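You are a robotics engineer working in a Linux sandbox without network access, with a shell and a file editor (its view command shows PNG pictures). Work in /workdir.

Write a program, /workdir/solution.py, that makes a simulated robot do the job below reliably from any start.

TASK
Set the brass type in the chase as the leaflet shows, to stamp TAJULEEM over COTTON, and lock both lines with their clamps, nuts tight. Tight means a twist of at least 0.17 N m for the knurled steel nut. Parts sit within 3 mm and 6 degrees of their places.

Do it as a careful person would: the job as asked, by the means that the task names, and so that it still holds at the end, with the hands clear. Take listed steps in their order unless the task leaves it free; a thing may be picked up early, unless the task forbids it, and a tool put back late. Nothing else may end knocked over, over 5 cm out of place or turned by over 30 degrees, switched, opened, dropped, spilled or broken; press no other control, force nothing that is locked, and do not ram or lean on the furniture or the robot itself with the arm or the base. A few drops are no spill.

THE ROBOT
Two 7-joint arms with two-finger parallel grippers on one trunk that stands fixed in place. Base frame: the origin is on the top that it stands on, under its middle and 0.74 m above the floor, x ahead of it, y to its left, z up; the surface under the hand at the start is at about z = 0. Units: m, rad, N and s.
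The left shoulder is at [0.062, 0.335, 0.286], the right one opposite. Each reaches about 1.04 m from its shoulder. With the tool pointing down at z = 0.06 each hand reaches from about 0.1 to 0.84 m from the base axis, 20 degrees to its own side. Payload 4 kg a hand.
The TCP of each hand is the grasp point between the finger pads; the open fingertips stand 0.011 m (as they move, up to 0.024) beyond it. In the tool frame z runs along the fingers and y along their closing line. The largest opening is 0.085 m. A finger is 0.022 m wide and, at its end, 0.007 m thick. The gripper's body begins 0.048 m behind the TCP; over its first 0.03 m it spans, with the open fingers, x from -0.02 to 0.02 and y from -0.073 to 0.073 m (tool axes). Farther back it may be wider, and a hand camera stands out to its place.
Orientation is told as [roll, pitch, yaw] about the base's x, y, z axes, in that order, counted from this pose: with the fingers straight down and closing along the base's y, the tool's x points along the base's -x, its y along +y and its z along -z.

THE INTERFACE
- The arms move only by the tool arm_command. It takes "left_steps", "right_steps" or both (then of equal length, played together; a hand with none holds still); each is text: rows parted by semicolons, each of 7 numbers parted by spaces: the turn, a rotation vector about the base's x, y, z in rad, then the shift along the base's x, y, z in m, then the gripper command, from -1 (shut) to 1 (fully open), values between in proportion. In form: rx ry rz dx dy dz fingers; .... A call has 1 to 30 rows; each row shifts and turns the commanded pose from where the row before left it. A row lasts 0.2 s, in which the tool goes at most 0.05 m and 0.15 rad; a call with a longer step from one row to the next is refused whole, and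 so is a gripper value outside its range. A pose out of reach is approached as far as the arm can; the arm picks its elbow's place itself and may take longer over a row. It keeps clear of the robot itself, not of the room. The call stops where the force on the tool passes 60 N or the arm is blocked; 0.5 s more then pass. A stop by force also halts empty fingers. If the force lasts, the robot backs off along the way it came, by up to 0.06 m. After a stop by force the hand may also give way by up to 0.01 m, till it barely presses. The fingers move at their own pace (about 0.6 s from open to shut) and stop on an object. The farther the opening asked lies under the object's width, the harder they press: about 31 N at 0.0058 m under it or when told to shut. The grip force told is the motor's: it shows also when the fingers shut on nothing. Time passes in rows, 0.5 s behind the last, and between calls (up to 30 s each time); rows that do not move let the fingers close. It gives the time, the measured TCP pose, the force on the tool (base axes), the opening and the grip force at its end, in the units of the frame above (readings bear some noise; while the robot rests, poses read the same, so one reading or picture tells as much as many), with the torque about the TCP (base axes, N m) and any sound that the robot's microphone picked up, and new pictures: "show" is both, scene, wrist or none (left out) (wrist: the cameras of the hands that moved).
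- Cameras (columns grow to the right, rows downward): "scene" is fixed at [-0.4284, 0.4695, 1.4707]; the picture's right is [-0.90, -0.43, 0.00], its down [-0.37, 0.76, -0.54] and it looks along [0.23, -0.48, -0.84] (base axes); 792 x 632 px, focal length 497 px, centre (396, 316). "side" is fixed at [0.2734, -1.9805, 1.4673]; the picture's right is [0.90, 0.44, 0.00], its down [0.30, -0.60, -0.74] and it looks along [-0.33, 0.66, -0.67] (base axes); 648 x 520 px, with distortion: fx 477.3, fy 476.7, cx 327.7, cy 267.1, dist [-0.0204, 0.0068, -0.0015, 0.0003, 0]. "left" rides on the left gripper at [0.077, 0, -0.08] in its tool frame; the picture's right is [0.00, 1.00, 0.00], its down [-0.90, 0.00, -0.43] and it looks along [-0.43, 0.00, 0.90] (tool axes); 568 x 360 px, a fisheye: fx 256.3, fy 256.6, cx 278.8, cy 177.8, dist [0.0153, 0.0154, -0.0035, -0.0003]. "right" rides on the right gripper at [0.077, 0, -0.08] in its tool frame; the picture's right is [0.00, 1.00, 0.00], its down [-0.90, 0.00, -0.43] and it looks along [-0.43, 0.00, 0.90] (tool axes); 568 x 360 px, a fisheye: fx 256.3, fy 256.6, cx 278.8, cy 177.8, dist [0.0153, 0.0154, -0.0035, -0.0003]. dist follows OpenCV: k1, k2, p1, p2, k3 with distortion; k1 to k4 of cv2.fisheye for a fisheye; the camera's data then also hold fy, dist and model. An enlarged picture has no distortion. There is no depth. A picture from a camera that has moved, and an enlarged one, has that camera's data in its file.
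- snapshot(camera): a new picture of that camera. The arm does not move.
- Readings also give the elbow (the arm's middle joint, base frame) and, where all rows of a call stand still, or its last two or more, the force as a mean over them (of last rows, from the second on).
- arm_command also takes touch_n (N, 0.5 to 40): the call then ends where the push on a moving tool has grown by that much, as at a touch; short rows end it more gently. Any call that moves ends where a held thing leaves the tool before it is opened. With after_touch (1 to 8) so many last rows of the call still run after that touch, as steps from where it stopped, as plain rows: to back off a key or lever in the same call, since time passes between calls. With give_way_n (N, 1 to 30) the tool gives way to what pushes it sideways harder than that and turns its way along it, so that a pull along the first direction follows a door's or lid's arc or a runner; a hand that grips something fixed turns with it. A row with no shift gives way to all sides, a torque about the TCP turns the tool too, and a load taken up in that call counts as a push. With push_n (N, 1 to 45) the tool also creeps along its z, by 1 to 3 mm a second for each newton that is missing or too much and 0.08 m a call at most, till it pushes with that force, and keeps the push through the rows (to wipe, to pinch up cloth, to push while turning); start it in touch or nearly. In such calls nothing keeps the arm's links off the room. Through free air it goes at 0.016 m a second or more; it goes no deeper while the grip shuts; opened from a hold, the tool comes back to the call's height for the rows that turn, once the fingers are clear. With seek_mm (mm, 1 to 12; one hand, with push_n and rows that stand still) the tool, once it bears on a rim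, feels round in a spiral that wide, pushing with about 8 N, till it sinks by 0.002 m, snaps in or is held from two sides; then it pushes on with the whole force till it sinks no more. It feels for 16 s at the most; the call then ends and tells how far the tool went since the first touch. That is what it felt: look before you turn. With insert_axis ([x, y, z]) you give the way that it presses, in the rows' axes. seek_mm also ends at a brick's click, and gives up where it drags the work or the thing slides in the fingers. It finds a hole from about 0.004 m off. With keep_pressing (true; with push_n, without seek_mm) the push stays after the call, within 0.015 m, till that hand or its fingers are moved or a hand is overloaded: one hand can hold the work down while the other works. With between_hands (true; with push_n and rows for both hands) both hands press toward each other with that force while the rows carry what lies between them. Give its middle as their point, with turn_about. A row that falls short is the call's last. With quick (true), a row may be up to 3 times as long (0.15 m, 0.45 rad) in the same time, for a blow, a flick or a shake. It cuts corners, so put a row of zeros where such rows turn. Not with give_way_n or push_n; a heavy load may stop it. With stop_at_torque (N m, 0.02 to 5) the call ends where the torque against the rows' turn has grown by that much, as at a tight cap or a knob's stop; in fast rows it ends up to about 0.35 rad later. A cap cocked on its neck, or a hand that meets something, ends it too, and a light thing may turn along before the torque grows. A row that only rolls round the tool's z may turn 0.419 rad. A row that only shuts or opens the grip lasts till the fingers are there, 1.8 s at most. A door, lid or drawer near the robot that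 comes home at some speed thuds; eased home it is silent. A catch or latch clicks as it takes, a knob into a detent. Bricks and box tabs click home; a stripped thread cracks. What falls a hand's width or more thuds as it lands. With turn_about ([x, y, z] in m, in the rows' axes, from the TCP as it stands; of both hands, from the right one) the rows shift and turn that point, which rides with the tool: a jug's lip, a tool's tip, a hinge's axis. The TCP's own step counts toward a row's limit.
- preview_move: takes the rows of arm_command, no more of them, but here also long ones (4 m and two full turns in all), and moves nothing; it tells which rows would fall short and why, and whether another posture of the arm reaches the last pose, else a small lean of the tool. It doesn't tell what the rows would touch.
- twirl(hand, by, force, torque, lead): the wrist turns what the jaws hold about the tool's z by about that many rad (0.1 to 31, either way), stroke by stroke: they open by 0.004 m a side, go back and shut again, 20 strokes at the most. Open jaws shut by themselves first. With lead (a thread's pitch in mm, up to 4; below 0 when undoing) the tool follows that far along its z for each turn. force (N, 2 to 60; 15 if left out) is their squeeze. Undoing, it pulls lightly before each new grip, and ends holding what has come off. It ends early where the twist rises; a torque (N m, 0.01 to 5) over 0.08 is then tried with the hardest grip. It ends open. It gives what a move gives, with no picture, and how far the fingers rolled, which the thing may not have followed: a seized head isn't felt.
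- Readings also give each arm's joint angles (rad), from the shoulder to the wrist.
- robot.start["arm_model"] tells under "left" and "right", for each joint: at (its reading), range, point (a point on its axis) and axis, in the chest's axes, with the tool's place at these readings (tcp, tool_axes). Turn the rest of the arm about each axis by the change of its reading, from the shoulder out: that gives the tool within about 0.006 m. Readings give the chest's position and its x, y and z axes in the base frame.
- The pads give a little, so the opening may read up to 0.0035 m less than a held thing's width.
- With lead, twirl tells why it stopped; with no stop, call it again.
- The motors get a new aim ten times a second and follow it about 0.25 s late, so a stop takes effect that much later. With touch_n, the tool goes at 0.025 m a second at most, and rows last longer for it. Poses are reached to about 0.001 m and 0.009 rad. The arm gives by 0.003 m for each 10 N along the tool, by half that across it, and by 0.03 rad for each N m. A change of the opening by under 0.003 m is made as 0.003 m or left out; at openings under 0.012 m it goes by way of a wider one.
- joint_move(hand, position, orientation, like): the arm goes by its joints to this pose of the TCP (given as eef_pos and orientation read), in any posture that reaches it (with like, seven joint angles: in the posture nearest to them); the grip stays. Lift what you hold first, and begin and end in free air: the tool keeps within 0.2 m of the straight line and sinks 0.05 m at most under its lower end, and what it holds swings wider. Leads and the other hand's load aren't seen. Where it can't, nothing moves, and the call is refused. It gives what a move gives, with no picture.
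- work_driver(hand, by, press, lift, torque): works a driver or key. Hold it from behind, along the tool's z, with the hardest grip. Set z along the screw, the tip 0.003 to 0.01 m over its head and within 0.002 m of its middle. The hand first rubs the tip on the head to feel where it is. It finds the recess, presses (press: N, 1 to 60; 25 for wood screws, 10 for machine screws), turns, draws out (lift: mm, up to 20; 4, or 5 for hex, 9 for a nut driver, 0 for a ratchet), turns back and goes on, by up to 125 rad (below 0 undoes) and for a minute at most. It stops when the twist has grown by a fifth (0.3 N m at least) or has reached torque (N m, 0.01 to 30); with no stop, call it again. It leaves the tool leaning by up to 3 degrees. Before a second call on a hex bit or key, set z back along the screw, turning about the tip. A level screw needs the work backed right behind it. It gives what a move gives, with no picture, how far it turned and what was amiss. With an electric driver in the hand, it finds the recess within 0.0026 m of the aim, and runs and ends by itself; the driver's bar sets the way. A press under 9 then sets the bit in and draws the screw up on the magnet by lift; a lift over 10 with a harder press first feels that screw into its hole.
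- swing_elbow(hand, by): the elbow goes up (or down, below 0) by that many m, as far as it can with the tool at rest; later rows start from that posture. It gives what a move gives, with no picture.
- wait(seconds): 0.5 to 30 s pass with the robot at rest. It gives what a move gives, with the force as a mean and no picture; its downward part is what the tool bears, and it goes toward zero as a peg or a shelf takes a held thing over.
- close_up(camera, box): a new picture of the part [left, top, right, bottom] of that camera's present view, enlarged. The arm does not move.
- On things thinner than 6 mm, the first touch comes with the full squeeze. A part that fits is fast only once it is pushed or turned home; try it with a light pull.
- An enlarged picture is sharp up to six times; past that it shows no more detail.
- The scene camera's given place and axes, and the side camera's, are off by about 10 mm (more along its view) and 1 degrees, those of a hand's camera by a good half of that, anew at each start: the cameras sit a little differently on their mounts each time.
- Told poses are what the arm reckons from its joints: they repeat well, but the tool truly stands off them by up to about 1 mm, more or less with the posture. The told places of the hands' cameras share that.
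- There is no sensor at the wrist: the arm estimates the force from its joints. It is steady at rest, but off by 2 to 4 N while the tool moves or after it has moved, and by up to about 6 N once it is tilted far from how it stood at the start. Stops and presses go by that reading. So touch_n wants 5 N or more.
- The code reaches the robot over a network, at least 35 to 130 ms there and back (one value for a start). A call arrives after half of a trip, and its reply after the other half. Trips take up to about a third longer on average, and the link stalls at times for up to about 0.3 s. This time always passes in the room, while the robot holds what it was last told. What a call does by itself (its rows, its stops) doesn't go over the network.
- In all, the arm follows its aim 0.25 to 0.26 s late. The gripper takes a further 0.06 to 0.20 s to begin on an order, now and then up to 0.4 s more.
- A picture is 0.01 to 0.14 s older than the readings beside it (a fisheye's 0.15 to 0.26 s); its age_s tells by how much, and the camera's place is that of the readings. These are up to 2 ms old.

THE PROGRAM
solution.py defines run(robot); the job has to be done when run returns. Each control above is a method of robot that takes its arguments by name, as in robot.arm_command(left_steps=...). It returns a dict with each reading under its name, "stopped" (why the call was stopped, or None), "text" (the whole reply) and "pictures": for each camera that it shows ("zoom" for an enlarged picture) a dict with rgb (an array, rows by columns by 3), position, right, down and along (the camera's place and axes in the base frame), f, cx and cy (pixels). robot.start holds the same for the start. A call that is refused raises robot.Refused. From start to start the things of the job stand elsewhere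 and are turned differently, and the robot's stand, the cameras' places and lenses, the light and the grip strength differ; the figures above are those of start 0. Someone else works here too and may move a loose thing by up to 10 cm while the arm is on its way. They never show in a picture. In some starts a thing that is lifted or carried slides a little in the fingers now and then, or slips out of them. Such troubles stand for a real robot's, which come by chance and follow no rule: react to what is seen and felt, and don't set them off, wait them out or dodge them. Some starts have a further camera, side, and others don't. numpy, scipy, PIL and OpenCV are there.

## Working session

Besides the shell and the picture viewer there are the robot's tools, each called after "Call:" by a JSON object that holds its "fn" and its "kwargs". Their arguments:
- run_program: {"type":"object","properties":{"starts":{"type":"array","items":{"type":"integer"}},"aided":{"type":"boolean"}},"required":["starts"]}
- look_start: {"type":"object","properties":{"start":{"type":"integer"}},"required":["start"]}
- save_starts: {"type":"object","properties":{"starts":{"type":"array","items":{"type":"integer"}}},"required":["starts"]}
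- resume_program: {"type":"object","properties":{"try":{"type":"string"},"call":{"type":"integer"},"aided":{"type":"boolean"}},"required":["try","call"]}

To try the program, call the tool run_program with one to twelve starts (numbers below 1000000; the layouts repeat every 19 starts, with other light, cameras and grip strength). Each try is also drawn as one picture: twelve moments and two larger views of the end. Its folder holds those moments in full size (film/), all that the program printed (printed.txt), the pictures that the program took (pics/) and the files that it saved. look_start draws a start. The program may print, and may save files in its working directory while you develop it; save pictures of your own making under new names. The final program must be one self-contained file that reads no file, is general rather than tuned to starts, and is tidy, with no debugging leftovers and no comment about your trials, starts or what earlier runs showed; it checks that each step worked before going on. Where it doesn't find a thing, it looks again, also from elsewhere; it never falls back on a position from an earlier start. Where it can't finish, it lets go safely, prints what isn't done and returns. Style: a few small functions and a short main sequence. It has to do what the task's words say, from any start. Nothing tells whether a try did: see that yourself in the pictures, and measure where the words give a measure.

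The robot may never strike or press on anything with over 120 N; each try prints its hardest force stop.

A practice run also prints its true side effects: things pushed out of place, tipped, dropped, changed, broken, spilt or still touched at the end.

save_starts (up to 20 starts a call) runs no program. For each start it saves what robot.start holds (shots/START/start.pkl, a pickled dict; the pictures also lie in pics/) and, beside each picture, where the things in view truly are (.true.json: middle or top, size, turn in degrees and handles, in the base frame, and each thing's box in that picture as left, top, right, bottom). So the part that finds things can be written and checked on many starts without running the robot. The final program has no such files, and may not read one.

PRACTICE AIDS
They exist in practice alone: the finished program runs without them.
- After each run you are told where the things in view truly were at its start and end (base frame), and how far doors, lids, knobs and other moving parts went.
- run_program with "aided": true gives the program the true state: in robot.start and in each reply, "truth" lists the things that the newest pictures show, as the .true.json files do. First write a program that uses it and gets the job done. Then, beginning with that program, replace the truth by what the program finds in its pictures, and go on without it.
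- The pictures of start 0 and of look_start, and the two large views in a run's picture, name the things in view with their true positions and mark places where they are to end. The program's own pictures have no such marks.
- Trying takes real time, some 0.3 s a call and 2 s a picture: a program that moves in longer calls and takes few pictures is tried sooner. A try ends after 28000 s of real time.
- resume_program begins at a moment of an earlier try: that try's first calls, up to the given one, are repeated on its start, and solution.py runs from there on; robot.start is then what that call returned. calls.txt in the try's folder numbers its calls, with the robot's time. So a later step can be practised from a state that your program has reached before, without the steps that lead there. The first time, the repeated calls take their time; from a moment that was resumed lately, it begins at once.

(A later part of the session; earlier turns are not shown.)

```bash
cd /workdir && cat src/c_arm.py src/a_base.py
```

```text
# ---------------------------------------------------------------- arms

UPPER_ARM, FOREARM, HAND = 0.42, 0.314, 0.31
LENS = np.array([0.077, 0, -0.08])
WIDEST = 0.085


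def tip_reach(opening):
    """How far the fingertips stand beyond the TCP."""
    return np.interp(opening, [0.021, 0.03, 0.042, 0.06, WIDEST], [0.0243, 0.0236, 0.0223, 0.0188, 0.0107])


def finger_boxes(opening):
    y, z = opening / 2, tip_reach(opening)
    side = np.array([[[-0.011, y, z - 0.04], [0.011, y + 0.008, z]],
                     [[-0.018, y + 0.004, -0.06], [0.018, max(y + 0.03, 0.06), z - 0.036]]])
    return np.concatenate([side, np.sort(side * [1, -1, 1], axis=1)])


def lean_and_yaw(pose):
    axis = np.cross(-EZ, pose[:3, 2])
    lean = axis / (norm(axis) + 1e-12) * np.arccos(np.clip(-pose[2, 2], -1, 1))
    return lean, yaw_of(frame(turn=-lean) @ pose @ DOWN)


class Arm:
    def __init__(self, robot, name):
        self.robot, self.name = robot, name
        model = robot.start['arm_model'][name]
        self.shoulder = np.add(robot.start['chest position'], model['point'][1])
        self.rest = frame(self.shoulder * [1, 1, 0] + [0.52, 0, 0.66], -0.8 * EY) @ frame(turn=np.pi * EZ) @ DOWN
        self.roll_sign = np.sign(np.dot(model['axis'][6], model['tool_axes'][2]))
        self.camera_fix, self.bench_colour = np.eye(4), np.float32([4.5, 4.66, 4.52])
        self.grip, self.parked, self.usable, self.misses = WIDEST, False, True, []
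        self.read(robot.start)
        self.aim = self.pose
        self.lens = robot.start['pictures'][name]
        self.mount = inv(self.pose) @ camera_pose(self.lens)

    def read(self, reply):
        name = self.name
        turn = Rotation.from_euler('xyz', reply[name + '_orientation']).as_rotvec()
        self.pose = frame(reply[name + '_eef_pos'], turn) @ DOWN
        self.opening = reply[name + '_grip_width']
        self.force = np.array(reply[name + '_contact_force'])  # DEV
        self.twist = -self.pose[:3, 2] @ reply[name + '_wrist_torque']
        self.joints = reply[name + '_joint angles']
        self.roll = self.roll_sign * self.joints[6]
        return reply

    def wrist(self, poses):
        """Where the wrist is, counted from the shoulder."""
        return poses[..., :3, 3] - HAND * poses[..., :3, 2] - self.shoulder

    def posture(self, poses):
        """Stretch of the arm, bend of the wrist and roll of the hand, with the elbow up."""
        z, y, out = poses[..., :3, 2], poses[..., :3, 1], self.wrist(poses)
        stretch, radius = norm(out, axis=-1), norm(out[..., :2], axis=-1)
        cosine = (stretch ** 2 + FOREARM ** 2 - UPPER_ARM ** 2) / (2 * stretch * FOREARM)
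        slope = np.arctan2(out[..., 2], radius) - np.arccos(np.clip(cosine, -1, 1))
        forearm = out * [1, 1, 0] * (np.cos(slope) / radius)[..., None] + np.sin(slope)[..., None] * EZ
        hinge = np.cross(z, forearm)
        bend = np.arccos(np.clip((z * forearm).sum(-1), -1, 1))
        return stretch, bend, np.arctan2((np.cross(hinge, y) * z).sum(-1), (y * hinge).sum(-1))

    def strain(self, poses):
        """Near 0 for easy poses, 1 and more for poses out of reach."""
        stretch, bend, roll = self.posture(poses)
        room_to_rise = norm(np.maximum(self.wrist(poses), [-9, -9, 0]), axis=-1)
        return np.max([np.abs((stretch - 0.487) / 0.225) ** 6, np.maximum((0.487 - room_to_rise) / 0.22, 0) ** 6,
                       np.abs((bend - 1.1) / 0.88) ** 6, np.abs(roll / 2.9) ** 8], axis=0)

    def distrust(self, poses):
        """Rates poses by how often the hand failed to get near them, the more so if it was turned the same way."""
        misses = np.reshape(self.misses, (-1, 4, 4))
        close = norm(poses[:, None, :3, 3] - misses[:, :3, 3], axis=-1) < 0.06
        alike = np.einsum('nij,kij->nk', poses[:, :3, :3], misses[:, :3, :3]) > 2.98
        return np.minimum(close.sum(1), 2) + 0.7 * np.minimum((close & alike).sum(1), 2)

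    def way(self, start, goal, winding=0):
        """Poses from start to goal that keep the wrist away from the shoulder."""
        s = np.linspace(0, 1, 80)[:, None]
        (lean0, yaw0), (lean1, yaw1) = lean_and_yaw(start), lean_and_yaw(goal)
        yaw = yaw0 + s * (wrapped(yaw1 - yaw0) + 2 * np.pi * winding)
        poses = np.tile(DOWN, (len(s), 1, 1))
        turns = Rotation.from_rotvec(lean0 + s * (lean1 - lean0)) * Rotation.from_rotvec(yaw * EZ)
        poses[:, :3, :3] = turns.as_matrix() @ DOWN[:3, :3]
        poses[:, :3, 3] = start[:3, 3] + s * (goal[:3, 3] - start[:3, 3])
        out = self.wrist(poses) * [1, 1, 0]
        radius = norm(out, axis=1, keepdims=True)
        least = radius[0] + s * (radius[-1] - radius[0])
        poses[:, :3, 3] += out * np.maximum(np.minimum(least, 0.29) / radius - 1, 0)
        return poses

    def wound_way(self, start, goal, roll):
        """The way to goal on which the last joint stays clear of its ends, and its strain."""
        best = None
        for winding in (0, -1, 1):
            poses = self.way(start, goal, winding)
            rolls = np.unwrap(self.posture(poses)[2])
            rolls += 2 * np.pi * np.round((roll - rolls[0]) / (2 * np.pi))
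            if best is None or abs(rolls[-1]) < best[0]:
                best = abs(rolls[-1]), poses
        return best[1]

    def steps(self, poses, pace):
        """Cuts a path that begins at the commanded pose into steps that the arm accepts."""
        poses = np.concatenate([[self.aim], poses])
        turns = Rotation.from_matrix(poses[:, :3, :3])
        length = np.maximum((turns[1:] * turns[:-1].inv()).magnitude() / 0.135,
                            norm(np.diff(poses[:, :3, 3], axis=0), axis=1) / pace)
        along = np.r_[0, np.cumsum(length + 1e-9)]
        cuts = np.linspace(0, along[-1], int(along[-1]) + 2)[1:]
        places = np.array([np.interp(cuts, along, p) for p in poses[:, :3, 3].T]).T
        return [frame(place, turn) for place, turn in zip(places, Slerp(along, turns)(cuts).as_rotvec())]

    def command(self, steps, **options):
        """One call that goes through the steps; tells whether the hand came to the last."""
        fingers = np.clip(2 * self.grip / WIDEST - 1, -1, 1)
        rows = [(*turn_of(b @ inv(a)), *(b - a)[:3, 3], fingers) for a, b in zip([self.aim, *steps], steps)]
        text = ';'.join(' '.join(f'{value:.5f}' for value in row) for row in rows)
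        reply = self.read(self.robot.arm_command(**{self.name + '_steps': text}, **options))
        arrived = not reply['stopped'] and near(self.pose, steps[-1], 0.01, 0.05)
        self.aim = steps[-1] if arrived else self.pose
        if self.grip == 0 and self.opening < 5 * MM:
            raise Trouble('the fingers are empty')
        return arrived

    def follow(self, poses, pace=0.045, rest=1, **options):
        steps = self.steps(poses, pace) + [poses[-1]] * rest
        return all(self.command(steps[first:first + 30], **options) for first in range(0, len(steps), 30))

    def feel(self, direction, distance):
        """Creeps on until the hand lags behind its aim; tells whether it met something within the distance."""
        for _ in range(round(distance / (1.2 * MM))):
            self.follow([frame(1.2 * MM * direction) @ self.aim])
            if (self.aim - self.pose)[:3, 3] @ direction > 1.5 * MM:
                return True
        return False

    def settle(self, goal):
        """In free air: learns how far the hand rests from its aim, and makes up for a large miss."""
        for _ in range(2):
            if near(self.pose, goal, 1.3 * MM, 0.012) or not near(self.pose, goal, 0.04, 0.2):
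                break
            self.aim = self.pose
            self.follow([goal], rest=2)
        miss = inv(self.aim) @ self.pose
        share = 0.3 if near(self.pose, goal, 2.5 * MM, 0.025) else 1
        self.aim = self.aim @ frame(share * miss[:3, 3], share * turn_of(miss))
        return share < 1

    def untwist(self, goal):
        """Goes by the joints to a high pose, with the elbow up and the wrist unwound."""
        angles = Rotation.from_matrix((goal @ DOWN)[:3, :3]).as_euler('xyz')
        with contextlib.suppress(self.robot.Refused):
            self.read(self.robot.joint_move(hand=self.name, position=goal[:3, 3].tolist(), orientation=angles.tolist(),
                                            like=[0, 0.1, 0, 1, 0, 1.3, 0]))
            self.aim = self.pose

        self.grip = opening
        self.command([self.aim])

    def view(self, point=None, radius=0.0):
        """A picture from the hand: all of it, or enlarged round a point."""
        if point is None:
            return View(self, self.robot.snapshot(camera=self.name)['pictures'][self.name])
        lens, local = self.lens, moved(inv(self.pose @ self.mount @ self.camera_fix), point)
        middle, half = lens_pixels(lens, local), max(lens['f'] * np.arctan(radius / norm(local)), 30)
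        size = lens['rgb'].shape[1::-1]
        low, high = np.clip(middle - half, 0, np.subtract(size, 40)), np.clip(middle + half, 40, size)
        reply = self.robot.close_up(camera=self.name, box=[int(v) for v in (*low, *high)])
        return View(self, reply['pictures']['zoom'])
"""Sets two lines of brass type in a chase and locks them with clamps and nuts."""
import collections
import contextlib
import functools
import itertools

import cv2
import numpy as np
from scipy.spatial.transform import Rotation, Slerp

MM = 0.001
EX, EY, EZ = np.eye(3)
inv, norm = np.linalg.inv, np.linalg.norm


class Trouble(Exception):
    """A step did not work out; the message says how."""


class Stuck(Exception):
    """The job can't go on; the message says why."""


# ---------------------------------------------------------------- geometry

def frame(place=(0, 0, 0), turn=(0, 0, 0)):
    pose = np.eye(4)
    pose[:3, :3] = Rotation.from_rotvec(turn).as_matrix()
    pose[:3, 3] = place
    return pose


def moved(pose, points):
    return np.asarray(points) @ pose[:3, :3].T + pose[:3, 3]


def all_moved(poses, points):
    return np.einsum('nij,kj->nki', poses[:, :3, :3], points) + poses[:, None, :3, 3]


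def turn_of(pose):
    return Rotation.from_matrix(pose[:3, :3]).as_rotvec()


def yaw_of(pose):
    return np.arctan2(pose[1, 0] - pose[0, 1], pose[0, 0] + pose[1, 1])


def wrapped(angle):
    return (angle + np.pi) % (2 * np.pi) - np.pi


def near(pose, other, distance, angle):
    between = inv(pose) @ other
    return norm(between[:3, 3]) < distance and norm(turn_of(between)) < angle


def grid(*axes):
    return np.stack(np.meshgrid(*axes, indexing='ij'), -1).reshape(-1, len(axes))


def crosses(start, ends, boxes):
    """Tells for each end whether the line to it passes through one of the boxes."""
    t = (boxes[:, :, None] - start) / (ends - start + 1e-12)
    enter, leave = t.min(1).max(-1), t.max(1).min(-1)
    return ((enter < leave) & (enter < 1) & (leave > 0)).any(0)


def within(points, boxes, margin=0.0):
    points = points[..., None, :]
    return ((points > boxes[:, 0] - margin) & (points < boxes[:, 1] + margin)).all(-1).any(-1)


DOWN = frame(turn=np.pi * EY)
```

```bash
cd /workdir && cat src/f_room.py src/g_search.py
```

```text
# ---------------------------------------------------------------- getting about

SWEEP = 0.062    # fingertips clear all that lies on the bench at this height of the TCP
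LEAFLET = 0.21, 0.29, 1.75    # half width, height and slope
TRAY_WALL = 0.011
LOOK, HIGH = 0.17, 0.38    # distances of a close look and of an overview
HAND_POINTS = np.r_[
    grid([-0.011, 0.011], [-0.025, 0.025], [0.02]), grid([-0.02, 0.02], [-0.07, 0, 0.07], [-0.02, -0.07]),
    grid([0.06, 0.1], [-0.025, 0.025], [-0.06, -0.1]), grid([0.09], [-0.05, 0.05], [-0.15, -0.19]),
    [(x, y, z) for x, y in circle(0, 0, 0.045, 6) for z in (-0.1, -0.2, -0.33)]]


class Room:
    """The two arms and the tall things that they have to keep away from."""

    def __init__(self, robot):
        self.robot = robot
        self.arms = [Arm(robot, name) for name in ('left', 'right')]
        self.middle = self.leaflet = self.chase = None
        self.sightings, self.filled, self.load = [], [], None
        self.doubt, self.chance = 0.0, np.random.default_rng(0)

    def clearance(self, poses, hand=HAND_POINTS):
        """How far the hand is, in each pose, from the leaflet, the robot's columns and the work place's borders."""
        points = all_moved(poses, hand)
        x, y, z = np.moveaxis(moved(inv(self.middle), points), -1, 0)
        side, back, up = np.moveaxis(moved(inv(self.leaflet), points), -1, 0)
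        gaps = [np.max([np.abs(side) - LEAFLET[0], (up - LEAFLET[2] * back) / 2, z - LEAFLET[1]], axis=0),
                np.max([0.54 - x, (z - LEAFLET[2] * (y - 0.07)) / 2, z - LEAFLET[1]], axis=0),
                np.maximum(0.49 - x, z - 0.07), x + 0.6, 0.38 - y, points[..., 0] + 0.1,
                norm(points[..., :2], axis=-1) - np.where(z < 0.15, 0.065, 0.045)]
        column = np.where(hand[:, 2] > 0, 0.055, 0.069)    # only the fingertips may come close
        gaps += [norm(points[..., :2] - arm.shoulder[:2], axis=-1) - column for arm in self.arms]
        return np.min(gaps, axis=(0, 2))

    def empty_slots(self):
        return [slot for slot in SLOTS if slot not in self.filled]

    def wanted(self):
        """The faces by which the missing parts may be known, for each material."""
        missing = [slot.shape for slot in self.empty_slots()]
        faces = [face for face in FACES if face.shape in missing + BLOCKS]
        return {shape.material: [face for face in faces if face.shape.material == shape.material] for shape in missing}

    def covers(self, chase):
        """The parts that are in their slots."""
        return [slot.at(chase @ slot.pose) for slot in self.filled]

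    def solids(self, chase):
        return [Part(CHASE.faces[0], chase), *self.covers(chase)]

    def free(self, points, views):
        """Which points are in open air: above everything, or with bare bench or tray showing behind them."""
        free = points[..., 2] > 0.08
        points = points[~free]
        height = points[..., 2] - BENCH_TOP
        lowness = np.max([sampled(view.lowness, view.pixels(points), cv2.INTER_NEAREST) for view in views], axis=0)
        tallest = np.where(moved(inv(self.middle), points)[..., 0] > 0.46, 0.08, 0.04)
        floor = np.choose(lowness, [tallest, TRAY_WALL, 0])
        on_chase = (np.abs(moved(inv(self.chase), points)[..., :2]) < CHASE.high[:2] + 4 * MM).all(-1)
        clear = height > np.where(on_chase, 0, floor) + 1.2 * MM
        clear[on_chase] &= outside(self.solids(self.chase), points[on_chase], 1.2 * MM)
        free[~free] = clear
        return free

    def effort(self, arm, poses, hand=HAND_POINTS):
        """What it costs to bring the hand to each pose; 9 and more where it can't be done."""
        strain, gap = arm.strain(poses), self.clearance(poses, hand)
        turn = np.arccos(np.clip((np.einsum('nij,ij->n', poses[:, :3, :3], arm.pose[:3, :3]) - 1) / 2, -1, 1))
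        lean = np.arccos(np.clip(-poses[:, 2, 2], -1, 1))
        barred = (strain > 1) | (gap < 0.004) | (lean > 1.15) | (not arm.usable)
        return (9 * barred + 0.5 * np.minimum(strain, 1) + 15 * np.maximum(0.03 - gap, 0) + arm.distrust(poses)
                + np.maximum(lean, 3 * lean - 1.6) + (0.4 if arm.parked else 0.07 * turn))

    def route(self, arm, start, goal):
        """The lowest path from one pose to another that is clear and in reach, or None."""
        for height, inward in itertools.product((SWEEP + 0.02, 0.15, 0.23, 0.33), (0, 0.1)):
            above = [start.copy(), goal.copy()]
            for pose in above:
                if pose[2, 3] < height:
                    toward = (arm.shoulder - pose[:3, 3]) * [1, 1, 0]
                    pose[:3, 3] += inward * toward / norm(toward) + (height - pose[2, 3]) * EZ
            roll = arm.roll if start is arm.pose else arm.posture(start)[2]
            path = np.concatenate([arm.way(start, above[0]), arm.wound_way(*above, roll), arm.way(above[1], goal)])
            gap, stretch = self.clearance(path), arm.posture(path)[0]
            if gap.min() > min(0.015, gap[0] - 0.002, gap[-1] - 0.002) and stretch.max() < 0.722:
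                return path
        return None

    def park(self, arm):
        path = self.route(arm, arm.pose, arm.rest)
        if path is None or not arm.follow(path, rest=0):
            out = arm.wrist(arm.pose) * [1, 1, 0]
            ease = np.clip(0.42 - norm(out), -0.06, 0.06) * out / norm(out)
            arm.follow([frame(ease + max(z - arm.pose[2, 3], 0) * EZ) @ arm.pose for z in (0.16, 0.45)])
        if arm.pose[2, 3] > 0.15:
            arm.untwist(arm.rest)
        if arm.pose[2, 3] < 0.4:
            raise Trouble(f'the {arm.name} arm could not get out of the way')
        arm.parked = True

    def travel(self, arm, goal):
        """Brings one hand to a pose in free air, after parking the other; tells whether it got there."""
        for other in self.arms:
            if other is not arm and not other.parked:
                self.park(other)
        for again in (False, True):
            if (again or abs(arm.joints[2]) > 1.3) and not self.load:
                self.park(arm)
            path, last = self.route(arm, arm.pose, goal), arm.parked or self.load
            if path is not None:
                arm.parked = False
                arm.follow(path, rest=2)
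                if arm.settle(goal):
                    return True
            if last:
                break
        arm.misses.append(goal)
        return False

    def look(self, point, distance, radius, cost, arms=None):
        """An enlarged picture of a point; cost(rays, poses) rates the lines of sight."""
        poses = LOOKING.copy()
        rays = np.einsum('nij,nj->ni', poses[:, :3, :3], SIGHTS)
        poses[:, :3, 3] = point - distance * rays - poses[:, :3, :3] @ LENS
        lowest = (poses[:, 2, :3] @ HAND_POINTS.T).min(1) + poses[:, 2, 3]
        arms = arms or self.arms
        costs = np.array([self.effort(arm, poses) + cost(rays, poses) + 9 * (lowest < 0.05) for arm in arms])
        for _ in range(6):
            which, best = np.unravel_index(costs.argmin(), costs.shape)
            arms[which].grip = WIDEST
            if costs[which, best] < 9 and self.travel(arms[which], poses[best]):
                return arms[which].view(point, radius)
            costs[which, norm(poses[:, :3, 3] - poses[best, :3, 3], axis=1) < 0.05] = 99
        return None


def looking_poses():
    """Turns of the tool, each with a line of sight in the tool's frame that passes above the fingers."""
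    leans = [(0, 0, 0)] + [(size * np.cos(a), size * np.sin(a), 0) for size in (0.3, 0.6) for a in np.arange(8) * np.pi / 4]
    turns = [frame(turn=lean) @ frame(turn=yaw * EZ) @ DOWN for lean in leans for yaw in np.arange(12) * np.pi / 6]
    sights = np.array([(0, 0, 1), (-0.22, 0, 1), (-0.47, 0, 1), (-0.2, 0.45, 1), (-0.2, -0.45, 1)])
    sights /= norm(sights, axis=1, keepdims=True)
    return np.repeat(turns, len(sights), axis=0), np.tile(sights, (len(turns), 1))


LOOKING, SIGHTS = looking_poses()
TURNS = LOOKING[::5]


def along(direction, weight=2.0):
    return lambda rays, poses: weight * norm(rays - np.divide(direction, norm(direction)), axis=1)


def aside(view, point):
    """Rates lines of sight to a point by how well they pair with that of a view."""
    first = (point - view.pose[:3, 3]) / norm(point - view.pose[:3, 3])
    return lambda rays, poses: 4 * np.abs(norm(rays - first, axis=1) - 0.46) + 1 + rays[:, 2]


# ---------------------------------------------------------------- finding the chase

def chases_in(view):
    """Rough poses of the chase: a grey oblong of its size and edges, with bench on both sides and a tray at an end."""
    points = plan_points(frame([0.35, 0, RAILS * MM]), 0.45, 0.8, 2 * MM)
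    grey = cv2.morphologyEx(np.uint8(view.material_at(points) == STEEL), cv2.MORPH_CLOSE, np.ones((3, 3)))
    grey = cv2.morphologyEx(grey, cv2.MORPH_OPEN, np.ones((15, 15)))
    for outline in cv2.findContours(grey, cv2.RETR_EXTERNAL, cv2.CHAIN_APPROX_SIMPLE)[0]:
        (x, y), size, angle = cv2.minAreaRect(outline)
        if (np.abs(2 * MM * np.sort(size)[::-1] - CHASE.size[:2]) < [0.022, 0.018]).all():
            pose = frame([*points[round(y), round(x), :2], BENCH_TOP], np.radians(angle + 90 * np.argmax(size)) * EZ)
            beside = view.material_at(moved(pose, grid(np.linspace(-0.08, 0.08, 5), [-0.07, 0.07], [0])))
            ends = view.material_at(moved(pose, grid([-0.2, -0.17, 0.17, 0.2], [-0.03, 0, 0.03], [TRAY_WALL])))
            print('candidate', pose[:2, 3].round(3), np.mean(beside == BENCH), np.mean(ends == WOOD).round(2), round(chase_seen(view, pose)[1], 2))  # DEV
            if np.mean(beside == BENCH) > 0.5 and np.mean(ends == WOOD) > 0.2 and chase_seen(view, pose)[1] > 0.1:
                yield pose


def find_chase(room):
    """Looks for the chase and the leaflet behind it, turning the raised hands until both show in full."""
    views, poses = [], []
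    for roll in (None, 0, 1.6, -1.6, 2.8, -2.8):
        for arm in room.arms:
            if roll is not None:
                lift = np.clip(0.4 - arm.pose[2, 3], 0, 0.1) * EZ
                arm.follow([frame(s * lift) @ arm.pose @ frame(turn=s * (roll - arm.roll) * EZ) for s in (0.5, 1)])
            views.append(arm.view())
            poses += [pose @ frame(turn=turn * EZ) for pose in chases_in(views[-1]) for turn in (0, np.pi)]
        score, room.leaflet, room.middle = max(((*find_leaflet(pose, views), pose) for pose in poses),
                                               key=lambda found: found[0], default=(0, None, None))
        print('leaflet', roll, round(score, 2), score and (inv(room.middle) @ room.leaflet)[:2, 3].round(3))  # DEV
        if score > 0.92:
            return
    if score < 0.7:
        raise Stuck('the chase was not found')


def find_leaflet(middle, views):
    """Finds the leaflet by its foot, a long straight border of the bench's green behind the chase."""
    step, found = 0.005, []
    x, y = np.meshgrid(np.arange(-49, 50) * step, np.arange(-4, 5) * step)
    pattern = np.where(np.abs(x) < LEAFLET[0], np.sign(y), -1.0 * (y < 0.011)).astype(np.float32)
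    for yaw in np.radians(np.arange(-16, 17, 2)):
        plane = middle @ frame([0, 0.15, 0.02], yaw * EZ)
        points = plan_points(plane, 0.55, 0.13, step)
        materials = np.array([view.material_at(points) for view in views])
        covered = np.where((materials == BENCH).any(0), -1, (materials != UNSEEN).any(0)).astype(np.float32)
        _, score, _, (column, row) = cv2.minMaxLoc(cv2.matchTemplate(covered, pattern, cv2.TM_CCORR))
        found.append((score / np.abs(pattern).sum(), frame(points[row + 4, column + 49], yaw_of(plane) * EZ)))
    return max(found, key=lambda pair: pair[0])


def calibrate(room, arm):
    """Finds how the hand's camera sits on its mount, and where the chase is, from pictures all round it."""
    start = room.middle if room.chase is None else room.chase
    bearing = np.arctan2(*(start[:3, 3] - arm.shoulder)[1::-1])
    views = []
    for yaw, side, lean, distance in [(0.9, 0, 0, 0.19), (2, 1, 0, 0.27), (3.1, 0, 0.6, 0.24), (4.2, -1, 0, 0.22),
                                      (5.3, 0, 0.3, 0.2)]:
        turn = (frame(turn=(bearing + yaw) * EZ) @ frame(turn=-lean * EY) @ DOWN)[:3, :3]
        sight = along(turn @ [-0.22, 0.45 * side, 1])
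        views.append(room.look(moved(start, [0, 0, RAILS * MM]), distance, 0.125, arms=[arm],
                               cost=lambda rays, poses: sight(rays, poses) + 2 * norm(poses[:, :3, :3] - turn, axis=(1, 2))))
    views = [view for view in views if view]

    def placed(x, view):
        return view.pose @ frame(x[:3], x[3:6]) @ inv(view.pose) @ start @ frame([x[6], x[7], 0], x[8] * EZ)

    if len(views) < 3:
        return False
    blurs = np.repeat([8, 6, 4, 3, 2, 1.4, 1, 0.6, 0.4, 0.3], 2)
    x = align(CHASE, views, placed, np.repeat([0.006, 0.012, 0.01, 0.05], [3, 3, 2, 1]), blurs)
    arm.camera_fix = arm.camera_fix @ inv(frame(x[:3], x[3:6]))
    poses = [start @ frame([x[6], x[7], 0], (x[8] + turn) * EZ) for turn in (0, np.pi)]
    fits = [np.mean([chase_seen(view, pose)[1] for view in views]) for pose in poses]
    print(arm.name, 'calibration', np.round(fits, 3), (x[:3] / MM).round(1), np.degrees(x[3:6]).round(2))  # DEV
    if max(fits) > 0.4 and room.chase is None:
        room.chase = poses[np.argmax(fits)]
    return max(fits) > 0.4


def chase_seen(view, chase, covers=()):
    """Where one view takes the chase to be, and how well it fits there."""
    def placed(x, _):
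        return chase @ frame(x[:3], x[3:])

    spread = np.repeat([1.5 * MM, 0.004], 3)
    pose = placed(align(CHASE, [view], placed, spread, (1.5, 1.5, 1, 1, 0.6, 0.4, 0.3, 0.25), covers), view)
    return pose, edge_share(view, pose, CHASE, covers)


# ---------------------------------------------------------------- searching the bench

NEIGHBOUR = 0.39    # beyond this, along the chase, brass that bears no letter belongs to other work
# Where to look from above, in the chase's frame: first nowhere, then all over the bench, then farther out.
SEARCHES = [((), ()), ((0.39, 0.13, -0.13, -0.39), (-0.19, 0.07)), ((-0.48, -0.25, 0, 0.25, 0.45), (-0.3, -0.07, 0.15))]


def survey(room, middles):
    """Notes all the parts that show from high above some points."""
    for middle in middles:
        view = room.look(middle, HIGH, 0.18, along(-EZ))
        if view:
            found = spot(view, middle, 0.27, room.wanted(), room.solids(room.chase))
            room.sightings = distinct(room.sightings + [part for part in found if belongs(room, part)])


def belongs(room, part):
    x, y, _ = moved(inv(room.middle), part.middle)
    return abs(x) < 0.58 and -0.42 < y < 0.32 and room.clearance(frame(part.middle + 0.03 * EZ)[None] @ DOWN) > -0.06


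def tiles(room, xs, ys):
    points = moved(room.middle, np.reshape([(x, y, 0) for k, x in enumerate(xs) for y in ys[::(-1) ** k]], (-1, 3)))
    return np.maximum(points, [0.14, -9, -9])


def examine(room, sighting, slant):
    """A close look at a thing from about above and from aside; a fallen sort is read from all sides."""
    point, radius, faces = sighting.middle, 0.028 + sighting.shape.size[0] / 2, room.wanted()[sighting.shape.material]
    top = room.look(point, LOOK, radius, along([*slant * room.chance.uniform(-1, 1, 2), -1]))
    if top is None:
        return None
    wide = [top.arm.view()]
    guess = guesses(top, point, faces, 20 * MM)[0]
    if guess.score < 0.5:
        return None
    second = room.look(guess.middle, LOOK, radius, aside(top, guess.middle), [top.arm])
    part = second and identify([top, second], guess.middle, faces)
    if not part or part.score < SURE:
        return None
    wide.append(top.arm.view())
    if part.name == 'block':
        looks = (room.look(part.middle, LOOK, radius, along(-plane[:3, 2] - EZ, 4)) for plane in sides(part))
        part = next(filter(None, (read_sides(part, view, faces) for view in looks if view)), part)
    part.views += wide
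    return part


def look_by_chase(room, point, distance, radius, sight):
    """An enlarged picture of a point, whose camera's place is set right by the chase, if that shows."""
    wide = room.look(point, distance, 0.125, along(room.chase[:3, :3] @ sight, 4))
    if wide is None:
        return None
    seen, fit = chase_seen(wide, room.chase, room.covers(room.chase))
    view = wide.arm.view(point, radius) if radius < 0.125 else wide
    if fit > 0.25:
        view.told = room.chase @ inv(seen) @ view.told
    return view


def looks_round(room, point, distance, radius):
    sights = [(0, 0, -1), (0.45, 0.3, -1), (-0.45, 0.3, -1)]
    return list(filter(None, (look_by_chase(room, point, distance, radius, sight) for sight in sights)))


def find_fallen(room, shape, middle, half_x, half_y):
    """Finds a part that lies any way up within some distance of a point, by its edges."""
    plane, known = frame([*middle[:2], 0.025], turn_of(room.chase)), room.solids(room.chase)
    far = looks_round(room, plane[:3, 3], 0.33, 0.125)
    rough = far and locate(plain_shape(shape), far, known, plan_points(plane, half_x, half_y, 0.8 * MM).reshape(-1, 3))
    print('located', shape.name, rough and (round(rough.score, 2), (moved(inv(room.chase), rough.middle) / MM).round(1), rough.pose[2, :3].round(2)))  # DEV
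    close = rough and rough.score > 0.35 and looks_round(room, rough.middle, LOOK, 0.02 + shape.size[0] / 2)
    if not close:
        return None
    turns = grid([0, 1, 2, 3], [0, 2]) * np.pi / 2 if shape.material == BRASS else [(0, 0)]
    poses = [frame(rough.middle, turn_of(rough.pose)) @ frame(turn=a * EX) @ frame(turn=b * EZ) @ frame(-shape.middle)
             for a, b in turns]
    part = max((fitted(Part(shape.faces[0], pose), close, covers=known, on_bench=False, shake=0.3 * MM) for pose in poses),
               key=lambda part: part.score)
    print('  close', round(part.score, 2), (moved(inv(room.chase), part.middle) / MM).round(1), part.pose[2, :3].round(2))  # DEV
    room.robot.note('fallen', room.robot.n, shape.name, shape.size, part.pose, part.score)  # DEV
    part.views, part.fallen = close + far + [close[-1].arm.view()], True
    return part if part.score > (0.3 if shape.name == 'nut' else 0.36) else None


def find(room, name):
    """Finds a loose part, or else a fallen sort that can't be read; searches the bench anew if need be."""
    shape = SHAPES[name]
    for xs, ys in SEARCHES:
        survey(room, tiles(room, xs, ys))
        examined, unread, unclear = [], [], []
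        while True:
            left = [part for part in room.sightings if part.shape.material == shape.material
                    and (part.name in (name, 'block') or xs and not part.views)
                    and all(norm(part.middle - place) > 8 * MM for place in examined)]
            if not left:
                break
            sighting = min(left, key=lambda part: part.rank() + (part.name != name))
            room.sightings.remove(sighting)
            part = examine(room, sighting, slant=0.3 if xs else 0)
            examined += [thing.middle for thing in (sighting, part) if thing]
            print('examined', sighting.name, sighting.middle.round(3), round(sighting.score, 2), '->', part and (part.name, round(part.score, 2)))  # DEV
            if part is None:
                unclear.append(sighting)
                survey(room, [sighting.middle] if sighting.name == name and sighting.score > 0.8 else [])
            elif part.name == name:
                return part
            else:
                room.sightings.append(part)
                unread += [part] * bool(part.name == 'block' and moved(inv(room.chase), part.middle)[0] < NEIGHBOUR)
        if unread:
            return unread[0]
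    places = [(room.chase[:3, 3], 0.11, 0.06)] + [(part.middle, 0.03, 0.03) for part in sorted(unclear, key=Part.rank)[:6]]
    part = next(filter(None, (find_fallen(room, shape, *place) for place in places)), None)
    if part is None:
        raise Stuck(f'no {name} was found')
    return part
```

```bash
cd /workdir && cat src/b_shapes.py src/d_view.py src/e_fit.py; cat dev/t42.py dev/logger.py dev/try1.py; ls; ls runs 2>/dev/null | tail -30
```

```text
# ---------------------------------------------------------------- the things of the job, in mm

UNSEEN, BENCH, WOOD, STEEL, BLUE, BRASS, OTHER = range(7)
DEPTH, BODY, TYPE_HEIGHT = 20.8, 21.8, 23.3
CHANNEL, FLOOR, RAILS, STOP, STUD, STUD_TOP = 26.15, 7.1, 16.9, 87.5, -74.1, 28.4
HOLE, TAIL = -16.0, 10.8
# Width of each sort, and the outlines of its mirrored letter in tenths of a mm.
SORTS = {
    'T': (13.8, '-14,-75 -14,51 -57,51 -57,75 57,75 57,51 14,51 14,-75'),
    'A': (16.3, '-69,-75 -18,75 18,75 69,-75 40,-75 26,-37 -26,-37 -40,-75|20,-12 0,47 -20,-12'),
    'J': (11.2, '21,-70 5,-75 -14,-74 -28,-67 -39,-54 -44,-30 -44,75 10,75 10,51 -15,51 -16,-33 -12,-45 -3,-51 '
                '10,-46 18,-30 44,-34 37,-56'),
    'U': (15.4, '-65,75 -34,75 -33,-28 -21,-45 0,-51 21,-45 33,-28 34,75 65,75 66,-23 57,-52 36,-69 0,-75 '
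                '-36,-69 -57,-52 -66,-23'),
    'L': (12.3, '-50,-75 -50,-51 21,-51 21,75 50,75 50,-75'),
    'E': (13.0, '-54,-75 -54,-51 25,-51 25,-11 -44,-11 -44,13 25,13 25,51 -50,51 -50,75 54,75 54,-75'),
    'M': (19.3, '-85,-75 -85,75 -38,75 0,-32 38,75 85,75 85,-75 54,-75 54,39 13,-75 -13,-75 -54,39 -54,-75'),
    'C': (14.6, '-4,-75 -37,-68 -53,-54 -61,-32 -39,-24 -26,-45 -5,-51 17,-43 30,-22 33,5 27,33 14,48 -5,52 '
                '-26,45 -39,28 -61,37 -51,58 -32,71 -4,75 31,65 50,47 61,14 59,-20 48,-48 27,-68'),
    'O': (17.1, '0,75 30,70 54,54 69,30 74,0 69,-30 54,-54 30,-70 0,-75 -30,-70 -54,-54 -69,-30 -74,0 -69,30 '
                '-54,54 -30,70|0,51 23,45 38,26 42,0 38,-26 23,-45 0,-51 -23,-45 -38,-26 -42,0 -38,26 -23,45'),
    'N': (15.8, '-68,-75 -68,75 -38,75 -38,-36 29,75 68,75 68,-75 38,-75 38,36 -29,-75')}


def loop(corners, z):
    return [(x, y, z) for x, y in [*corners, corners[0]]]


def oblong(half_x, half_y):
    return [(-half_x, -half_y), (half_x, -half_y), (half_x, half_y), (-half_x, half_y)]


def circle(x, y, radius, count=12):
    return [(x + radius * np.cos(a), y + radius * np.sin(a)) for a in np.arange(count) * 2 * np.pi / count]


def box_lines(width, depth, height):
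    corners = oblong(width / 2, depth / 2)
    return [loop(corners, 0), loop(corners, height)] + [[(*c, 0), (*c, height)] for c in corners]


class Shape:
    """A thing's solid blocks, the edges that show on it and the faces by which it is known."""

    def __init__(self, name, material, blocks, lines, step=1.5):
        self.name, self.material, self.blocks = name, material, np.array(blocks, float) * MM
        self.low, self.high = self.blocks[:, 0].min(0), self.blocks[:, 1].max(0)
        self.middle, self.size = (self.low + self.high) / 2, self.high - self.low
        self.core = self.blocks + np.array([[0.15 * MM], [-0.15 * MM]])
        self.corners = np.concatenate([grid(*block.T) for block in self.blocks])
        points, tangents = [], []
        for a, b in np.array([pair for line in lines for pair in zip(line, line[1:])], float):
            count = max(int(norm(b - a) / step), 1)
            points += [a + (b - a) * (i + 0.5) / count for i in range(count)]
            tangents += [(b - a) / norm(b - a)] * count
        self.points, self.tangents = np.array(points) * MM, np.array(tangents)
        cloud = grid(*[np.arange(low + 0.75 * MM, high, 1.5 * MM) for low, high in zip(self.low, self.high)])
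        self.cloud, self.step = cloud[within(cloud, self.blocks)], step
        self.inside = self.cloud[within(self.cloud, self.blocks, -2 * MM)][::5]
        self.faces, self.alike = [], [np.eye(4)]

    def with_face(self, outlines, place, turn=(0, 0, 0), half=None):
        """Adds a face: light outlines on a dark ground of the given half size, or else a patch of the material."""
        self.faces.append(Face(self, outlines, frame(np.multiply(place, MM), np.radians(turn)), half))
        return self

    def same_when_turned(self, *turns):
        self.alike += [frame(self.middle) @ frame(turn=np.radians(turn)) @ frame(-self.middle) for turn in turns]
        return self


class Face:
    PIXEL = 0.5

    def __init__(self, shape, outlines, pose, half):
        self.shape, self.pose, self.lettered = shape, pose, half is not None
        self.height = -moved(inv(pose), shape.corners)[:, 2].min()
        self.half = np.int32(np.divide(half or np.abs(outlines[0]).max(0) + 2.5, self.PIXEL))
        size = 2 * self.half + 1
        fine = np.zeros(4 * size[::-1], np.float32)
        cv2.fillPoly(fine, [np.int32(np.round(4 * (np.divide(o, self.PIXEL) + self.half) + 1.5)) for o in outlines], 1)
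        pattern = cv2.GaussianBlur(cv2.resize(fine, size, interpolation=cv2.INTER_AREA), (0, 0), 0.8)
        self.pattern = (pattern - pattern.mean()) / (pattern.std() * pattern.size)


def box_shape(name, material, width, depth, height, lines=()):
    blocks = [[(-width / 2, -depth / 2, 0), (width / 2, depth / 2, height)]]
    return Shape(name, material, blocks, box_lines(width, depth, height) + list(lines))


def letter_shape(name):
    width, text = SORTS[name]
    outlines = [np.array([pair.split(',') for pair in part.split()], float) / 10 for part in text.split('|')]
    shape = box_shape(name, BRASS, width, DEPTH, BODY, [loop(o, TYPE_HEIGHT) for o in outlines])
    shape.with_face(outlines, (0, 0, TYPE_HEIGHT), half=(width / 2 - 0.2, DEPTH / 2 - 0.7))
    return shape.same_when_turned((0, 0, 180)) if name in 'ON' else shape


def block_shape(width, height):
    """A sort that has fallen over, so that its letter can't be read from above."""
    return box_shape('block', BRASS, width, BODY, height).with_face([oblong(width / 2, BODY / 2)], (0, 0, height))


def plain_shape(shape):
    """What shows of a part whichever way it lies: of a sort, only its body."""
    if shape.material != BRASS:
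        return shape
    return block_shape(shape.size[0] / MM, DEPTH).same_when_turned((180, 0, 0), (0, 180, 0), (0, 0, 180))


def spacer_shape(width=11.2, height=19.0):
    shape = box_shape('spacer', STEEL, width, DEPTH, height).same_when_turned((180, 0, 0), (0, 180, 0), (0, 0, 180))
    shape.with_face([oblong(width / 2, DEPTH / 2)], (0, 0, height))
    shape.with_face([oblong(width / 2, height / 2)], (0, DEPTH / 2, height / 2), (-90, 0, 0))
    return shape.with_face([oblong(height / 2, DEPTH / 2)], (width / 2, 0, height / 2), (0, 90, 0))


def clamp_shape(end=27.9, neck=14.0, height=20.0):
    y = DEPTH / 2
    side = [(-end, 0), (end - 2.5, 0), (end, 4.7), (end, height), (neck, height), (neck, TAIL), (-end, TAIL)]
    lines = [[(x, at, z) for x, z in side + side[:1]] for at in (-y, y)] + [[(x, -y, z), (x, y, z)] for x, z in side]
    lines += [loop(circle(HOLE, 0, 3.5), z) for z in (0, TAIL)]
    shape = Shape('clamp', BLUE, [[(-end, -y, 0), (end - 2.5, y, TAIL)], [(neck, -y, 4.7), (end, y, height)]], lines)
    for turn, z in [((0, 0, 0), TAIL), ((0, 0, 180), TAIL), ((180, 0, 0), 0), ((0, 180, 0), 0)]:
        shape.with_face([oblong(end, y)], (0, 0, z), turn)
    for sign in (-1, 1):
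        outline = [(x, sign * (z - height / 2)) for x, z in side]
        shape.with_face([outline], (0, -sign * y, height / 2), (sign * 90, 0, 0))
    return shape


def nut_shape(radius=12.1, height=10.0):
    rim, hole = circle(0, 0, radius, 36), circle(0, 0, 3.3)
    blocks = [[(-x, -y, 0), (x, y, height)] for x, y in circle(0, 0, radius, 24)[1:6:2]]
    shape = Shape('nut', STEEL, blocks, [loop(rim, 0), loop(rim, height), loop(hole, height)])
    shape.same_when_turned(*[(0, 0, angle) for angle in range(30, 360, 30)])
    shape.with_face([rim, hole], (0, 0, height))
    return shape.with_face([oblong(radius, height / 2)], (0, radius - 0.4, height / 2), (-90, 0, 0))


def chase_shape(end=99.2, side=49.3, half=10.9, bevel=1.1):
    blocks, lines = [[(-end, -side, 0), (end, side, FLOOR)]], []
    for low, high in [(-side - bevel, -CHANNEL - half), (half - CHANNEL, CHANNEL - half), (CHANNEL + half, side + bevel)]:
        blocks += [[(-end, max(low, -side), 0), (end, min(high, side), RAILS - bevel)]]
        lines += [loop([(x, y + (low + high) / 2) for x, y in oblong(end, (high - low) / 2 - bevel)], RAILS)]
        lines += [[(-STOP, y, z), (STOP, y, z)] for y in (low, high) if abs(y) < side for z in (FLOOR, RAILS - bevel)]
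    for y in (-CHANNEL, CHANNEL):
        blocks += [[(low, y - half, 0), (high, y + half, RAILS)] for low, high in [(-end, -STOP), (STOP, end)]]
        lines += [[(x, y - 9, RAILS), (x, y + 9, RAILS)] for x in (-end, -STOP, STOP, end)]
        lines += [[(x, y - 9, FLOOR), (x, y + 9, FLOOR)] for x in (-STOP, STOP)]
        blocks += [[(STUD - 2, y - 2, 0), (STUD + 2, y + 2, STUD_TOP)]]
        lines += [loop(circle(STUD, y, 2.35), STUD_TOP)]
    return Shape('chase', STEEL, blocks, lines, step=3).with_face([oblong(end, side)], (0, 0, RAILS))


CHASE = chase_shape()
SHAPES = {shape.name: shape for shape in [*map(letter_shape, SORTS), spacer_shape(), clamp_shape(), nut_shape()]}
BLOCKS = [block_shape(DEPTH, 11.2)] + [block_shape(width, DEPTH) for width in (11.2, 13, 15, 17, 19)]
FACES = [face for shape in [*SHAPES.values(), *BLOCKS] for face in shape.faces]


# ---------------------------------------------------------------- pictures

# Log ratios of red and of blue to green, counted from those of the bench.
TINTS = [(BENCH, 0, 0), (STEEL, 0.14, 0.12), (STEEL, 0.13, 0.22), (STEEL, 0.2, 0.05),
         (BLUE, -0.08, 0.43), (BLUE, -0.02, 0.3), (WOOD, 0.32, -0.08), (WOOD, 0.37, -0.19), (WOOD, 0.43, -0.33),
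         (BRASS, 0.23, -0.24), (BRASS, 0.2, -0.5), (BRASS, 0.3, -0.55), (BRASS, 0.3, -0.85), (BRASS, 0.6, -1.1),
         (OTHER, 0.8, 0.05), (OTHER, 0.47, -0.56)]


def camera_pose(picture):
    pose = frame(picture['position'])
    pose[:3, :3] = Rotation.from_matrix(np.c_[picture['right'], picture['down'], picture['along']]).as_matrix()
    return pose


def lens_pixels(picture, local):
    """Where points, given in the camera's frame, show in the picture."""
    if picture.get('model') == 'fisheye':
        side = np.hypot(local[..., :1], local[..., 1:2]) + 1e-9
        angle = np.arctan2(side, local[..., 2:])
        scale = angle * (1 + sum(k * angle ** (2 * i + 2) for i, k in enumerate(picture['dist']))) / side
    else:
        scale = 1 / np.maximum(local[..., 2:], 1e-4)
    return local[..., :2] * scale * [picture['f'], picture.get('fy', picture['f'])] + [picture['cx'], picture['cy']]


def sampled(image, pixels, mode=cv2.INTER_LINEAR):
    flat = np.clip(pixels.reshape(-1, 2), -9, 9999).astype(np.float32)
    padded = np.resize(flat, (len(flat) // 1024 + 1, 1024, 2))
    values = cv2.remap(image, padded, None, mode).reshape(-1, *image.shape[2:])
    return values[:len(flat)].reshape(pixels.shape[:-1] + image.shape[2:])


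class View:
    def __init__(self, arm, picture):
        self.arm, self.picture, self.told = arm, picture, camera_pose(picture)
        self.tool, self.fingers = arm.pose, finger_boxes(arm.opening)
        rgb = cv2.GaussianBlur(picture['rgb'].astype(np.float32), (0, 0), 0.8)
        self.image = np.log(rgb + 10)
        red, green, blue = cv2.split(self.image)
        greenish = (green - red > 0.08) & (green - blue > -0.03) & (green > 3.7)
        if greenish.mean() > 0.03:
            arm.bench_colour = np.median(self.image[greenish], axis=0)
        red, green, blue = cv2.split(self.image - arm.bench_colour)
        self.light, self.red, self.blue = green, red - green, blue - green
        nearest = np.argmin([(self.red - r) ** 2 + (self.blue - b) ** 2 for _, r, b in TINTS], axis=0)
        self.material = np.uint8([material for material, _, _ in TINTS])[nearest]
        self.material[(rgb[..., 1] > 235) & (rgb[..., 2] < rgb[..., 1] - 12) & (self.blue < 0.09)] = BRASS    # glare

    @property
    def pose(self):
        return self.told @ self.arm.camera_fix

    def on_level(self, point, height):
        """Where the line of sight through a point reaches a height."""
        eye = self.pose[:3, 3]
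        return eye + (point - eye) * (height - eye[2]) / (point[2] - eye[2])

    def pixels(self, points):
        return lens_pixels(self.picture, moved(inv(self.pose), points))

    def at(self, image, points):
        return sampled(image, self.pixels(points))

    def material_at(self, points):
        return sampled(self.material, self.pixels(points), cv2.INTER_NEAREST)

    def lowness(self):
        """2 where the bench shows, 1 where a tray does, 0 for all else."""
        width = int(2.5 * MM * self.picture['f'] / self.pose[2, 3]) | 1
        lowness = np.uint8(2 * (self.material == BENCH) + (self.material == WOOD))
        return cv2.morphologyEx(lowness, cv2.MORPH_CLOSE, np.ones((width, width)))


def plan_points(pose, half_x, half_y, step):
    """Points of a pose's xy plane, as rows and columns."""
    xs, ys = (np.arange(-round(half / step), round(half / step) + 1) * step for half in (half_x, half_y))
    return moved(pose, grid(ys, xs, [0.0])[:, [1, 0, 2]]).reshape(len(ys), len(xs), 3)


# ---------------------------------------------------------------- fitting shapes to pictures

def showing(view, pose, shape, covers=()):
    """Which of a shape's edge points the view can see."""
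    eye, points = view.pose[:3, 3], moved(pose, shape.points)
    size = view.image.shape[1::-1]
    seen = (np.abs(view.pixels(points) - np.divide(size, 2)) < np.divide(size, 2) - 8).all(1)
    for place, blocks in [(pose, shape.core), (view.tool, view.fingers), *((c.pose, c.shape.blocks) for c in covers)]:
        seen &= ~crosses(moved(inv(place), eye), moved(inv(place), points), blocks)
    return seen


def edge_marks(view, pose, shape, blur, covers=()):
    """For each visible edge point, the nearest edge in the picture and how distinct it is."""
    seen = showing(view, pose, shape, covers)
    points = moved(pose, shape.points[seen])
    pixels = view.pixels(points)
    along = view.pixels(points + MM * shape.tangents[seen] @ pose[:3, :3].T) - pixels
    along /= norm(along, axis=1, keepdims=True) + 1e-9
    across = along[:, ::-1] * [1, -1]
    scale = view.picture['f'] / moved(inv(view.pose), points)[:, 2]
    width = np.maximum(blur * scale, 1.0)
    steps = np.linspace(-2.5, 2.5, 17)
    line = pixels[:, None] + across[:, None] * (width[:, None] * steps)[..., None]
    profile = sum(sampled(view.image, line + along[:, None] * k) for k in (-1.5, 0, 1.5)) / 3
    steps = (steps[1:] + steps[:-1]) / 2
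    energy = (np.diff(profile, axis=1) ** 2).sum(-1) * np.exp(-steps ** 2 / 2)
    total = energy.sum(1) + 1e-9
    target = pixels + across * (width * (energy @ steps) / total)[:, None]
    return shape.points[seen], across / scale[:, None], target, total / (total + 0.002)


def edge_share(view, pose, shape, covers=()):
    """How much of the shape's visible edges the picture bears out."""
    points, across, target, trust = edge_marks(view, pose, shape, 0.3 * MM, covers)
    miss = ((view.pixels(moved(pose, points)) - target) * across).sum(1)
    return (trust * np.exp(-(miss / (0.2 * MM)) ** 2)).sum() / (len(points) + 1)


def align(shape, views, placed, spread, blurs, covers=()):
    """Finds the numbers x for which the shape's edges meet those in the views.

    placed(x, view) gives the shape's pose as that view reckons it; spread is the size that x may have.
    """
    x = np.zeros(len(spread))
    for blur in np.multiply(blurs, MM):
        marks = [edge_marks(view, placed(x, view), shape, blur, covers) for view in views]

        def misses(y):
            return np.concatenate([((view.pixels(moved(placed(y, view), points)) - target) * across).sum(1) / blur
                                   for view, (points, across, target, _) in zip(views, marks)])

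        trust = 0.1 * np.concatenate([mark[3] for mark in marks])
        miss = misses(x)
        slope = np.array([misses(x + 1e-3 * step) - miss for step in np.diag(spread)]).T / 1e-3
        step = np.zeros(len(x))
        for _ in range(4):
            weighed = slope.T * trust / (1 + (2 * (miss + slope @ step)) ** 2)
            step = -np.linalg.solve(weighed @ slope + np.eye(len(x)), weighed @ miss + x / spread)
        x = x + step * spread
    return x
import sys,pickle; sys.path.insert(0,'/workdir/dev')
from logs import *
d='runs/'+sys.argv[1]; a,b=int(sys.argv[2]),int(sys.argv[3]); n=0; C=None
with open(d+'/log.pkl','rb') as f:
    pickle.load(f)
    while n<b:
        name,kw,r=pickle.load(f)
        if name=='note':
            if r[0]=='state': C=r[3]['room'][2]
            continue
        n+=1
        if n>=a and name=='arm_command' and isinstance(r,dict):
            h='left' if 'left_steps' in kw else 'right'; rows=np.array([x.split() for x in kw[h+'_steps'].split(';')],float)
            print(n,h[0],len(rows),'cmd',(rows[:,3:6].sum(0)*1e3).round(1),rows[:,2].sum().round(2),rows[-1,6].round(2),'|',(moved(inv(C),r[h+'_eef_pos'])*1e3).round(1),round(r[h+'_orientation'][2],2),'w',round(r[h+'_grip_width']*1e3,1),np.round(r[h+'_contact_force']),round(r[h+'_wrist_torque'][2],2),r['stopped'] or '',[l[:90] for l in r['text'].split('\n') if 'reach' in l or 'sound' in l or 'left the' in l] or '')
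        elif n>=a: print(n,name)


import pickle as _pickle, time as _time
class Logged:
    """dev only: records every call and reply"""
    def __init__(self, robot):
        self._r = robot; self.start = robot.start; self.Refused = robot.Refused
        self._f = open('log.pkl', 'wb'); self.n = 0; self.truth = robot.start.get('truth')
        self._put('start', {}, robot.start)
    def _put(self, name, kw, reply):
        if isinstance(reply, dict):
            reply = dict(reply)
            reply['pictures'] = {c: {**p, 'rgb': cv2.imencode('.png', p['rgb'])[1]} for c, p in reply.get('pictures', {}).items()}
        _pickle.dump((name, kw, reply), self._f); self._f.flush()
    def note(self, *what): _pickle.dump(('note', {}, what), self._f); self._f.flush()
    def __getattr__(self, name):
        def call(**kw):
            self.n += 1
            try: reply = getattr(self._r, name)(**kw)
            except self.Refused as e:
                self._put(name, kw, str(e)); raise
            self._put(name, kw, reply); self.last = reply
            if reply.get('truth'): self.truth = reply['truth']
            return reply
        return call


def save_state(room, k):
    start = dict(room.robot.start); start.pop('truth', None)
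    start['pictures'] = {c: {**p, 'rgb': p['rgb'].shape} for c, p in start['pictures'].items()}
    room.robot.note('state', room.robot.n, k, dict(
        start=start, room=(room.middle, room.leaflet, room.chase), locked=[(s.name, s.pose) for s in room.filled],
        sightings=[(FACES.index(p.face), p.pose, p.score) for p in room.sightings if p.face in FACES],
        arms=[{a: getattr(arm, a) for a in ('camera_fix', 'bench_colour', 'grip', 'parked', 'aim', 'usable')} for arm in room.arms]))


def resumed(robot):
    import base64, zlib
    n, k, state = _pickle.loads(zlib.decompress(base64.b64decode(STATE)))
    now, start = robot.start, state['start']
    start['pictures'] = {c: {**p, 'rgb': np.zeros(p['rgb'], np.uint8)} for c, p in start['pictures'].items()}
    class Shim:
        def __getattr__(self, name): return start if name == 'start' else getattr(robot, name)
    room = _Room(Logged(Shim())); room.robot.n = n
    room.middle, room.leaflet, room.chase = state['room']
    room.filled = [slot for slot in SLOTS if any(np.allclose(slot.pose, p) for _, p in state['locked'])]
    room.sightings = [Part(FACES[f], p, s) for f, p, s in state['sightings']]
    for arm, values in zip(room.arms, state['arms']):
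        arm.read(now); arm.__dict__.update(values)
    return room, k
STATE = None


_run, _Room, _get_ready, _advance = run, Room, get_ready, advance
def Room(robot):
    return resumed(robot)[0] if STATE else _Room(Logged(robot))
def get_ready(room):
    if not STATE: _get_ready(room)
LAST = 20
def advance(room, slot, tries, afresh):
    k = SLOTS.index(slot)
    if k >= LAST: raise Stuck('practice ends here')
    if tries == 0: print('==', k, slot.name, 'call', room.robot.n, 'cpu', round(_time.process_time())); save_state(room, k)
    room.now = k, tries
    _advance(room, slot, tries, afresh)
    if len(room.filled) == 20: print('== 20 call', room.robot.n); save_state(room, 20)
def run(robot):
    _run(robot)
    print(' ' * 3000)
__pycache__
dev
m1.png
m2.png
pics
runs
shots
solution.py
src
start0
038_start0
038_start2
038_start9
039_start0
039_start2
039_start9
040_start57
040_start59
040_start63
040_start64
040_start65
040_start66
041_start10
041_start11
041_start12
041_start13
041_start14
041_start15
043_start13
043_start14
043_start15
043_start33
043_start52
044_start13
045_start13
045_start14
045_start16
045_start17
045_start18
045_start34
```

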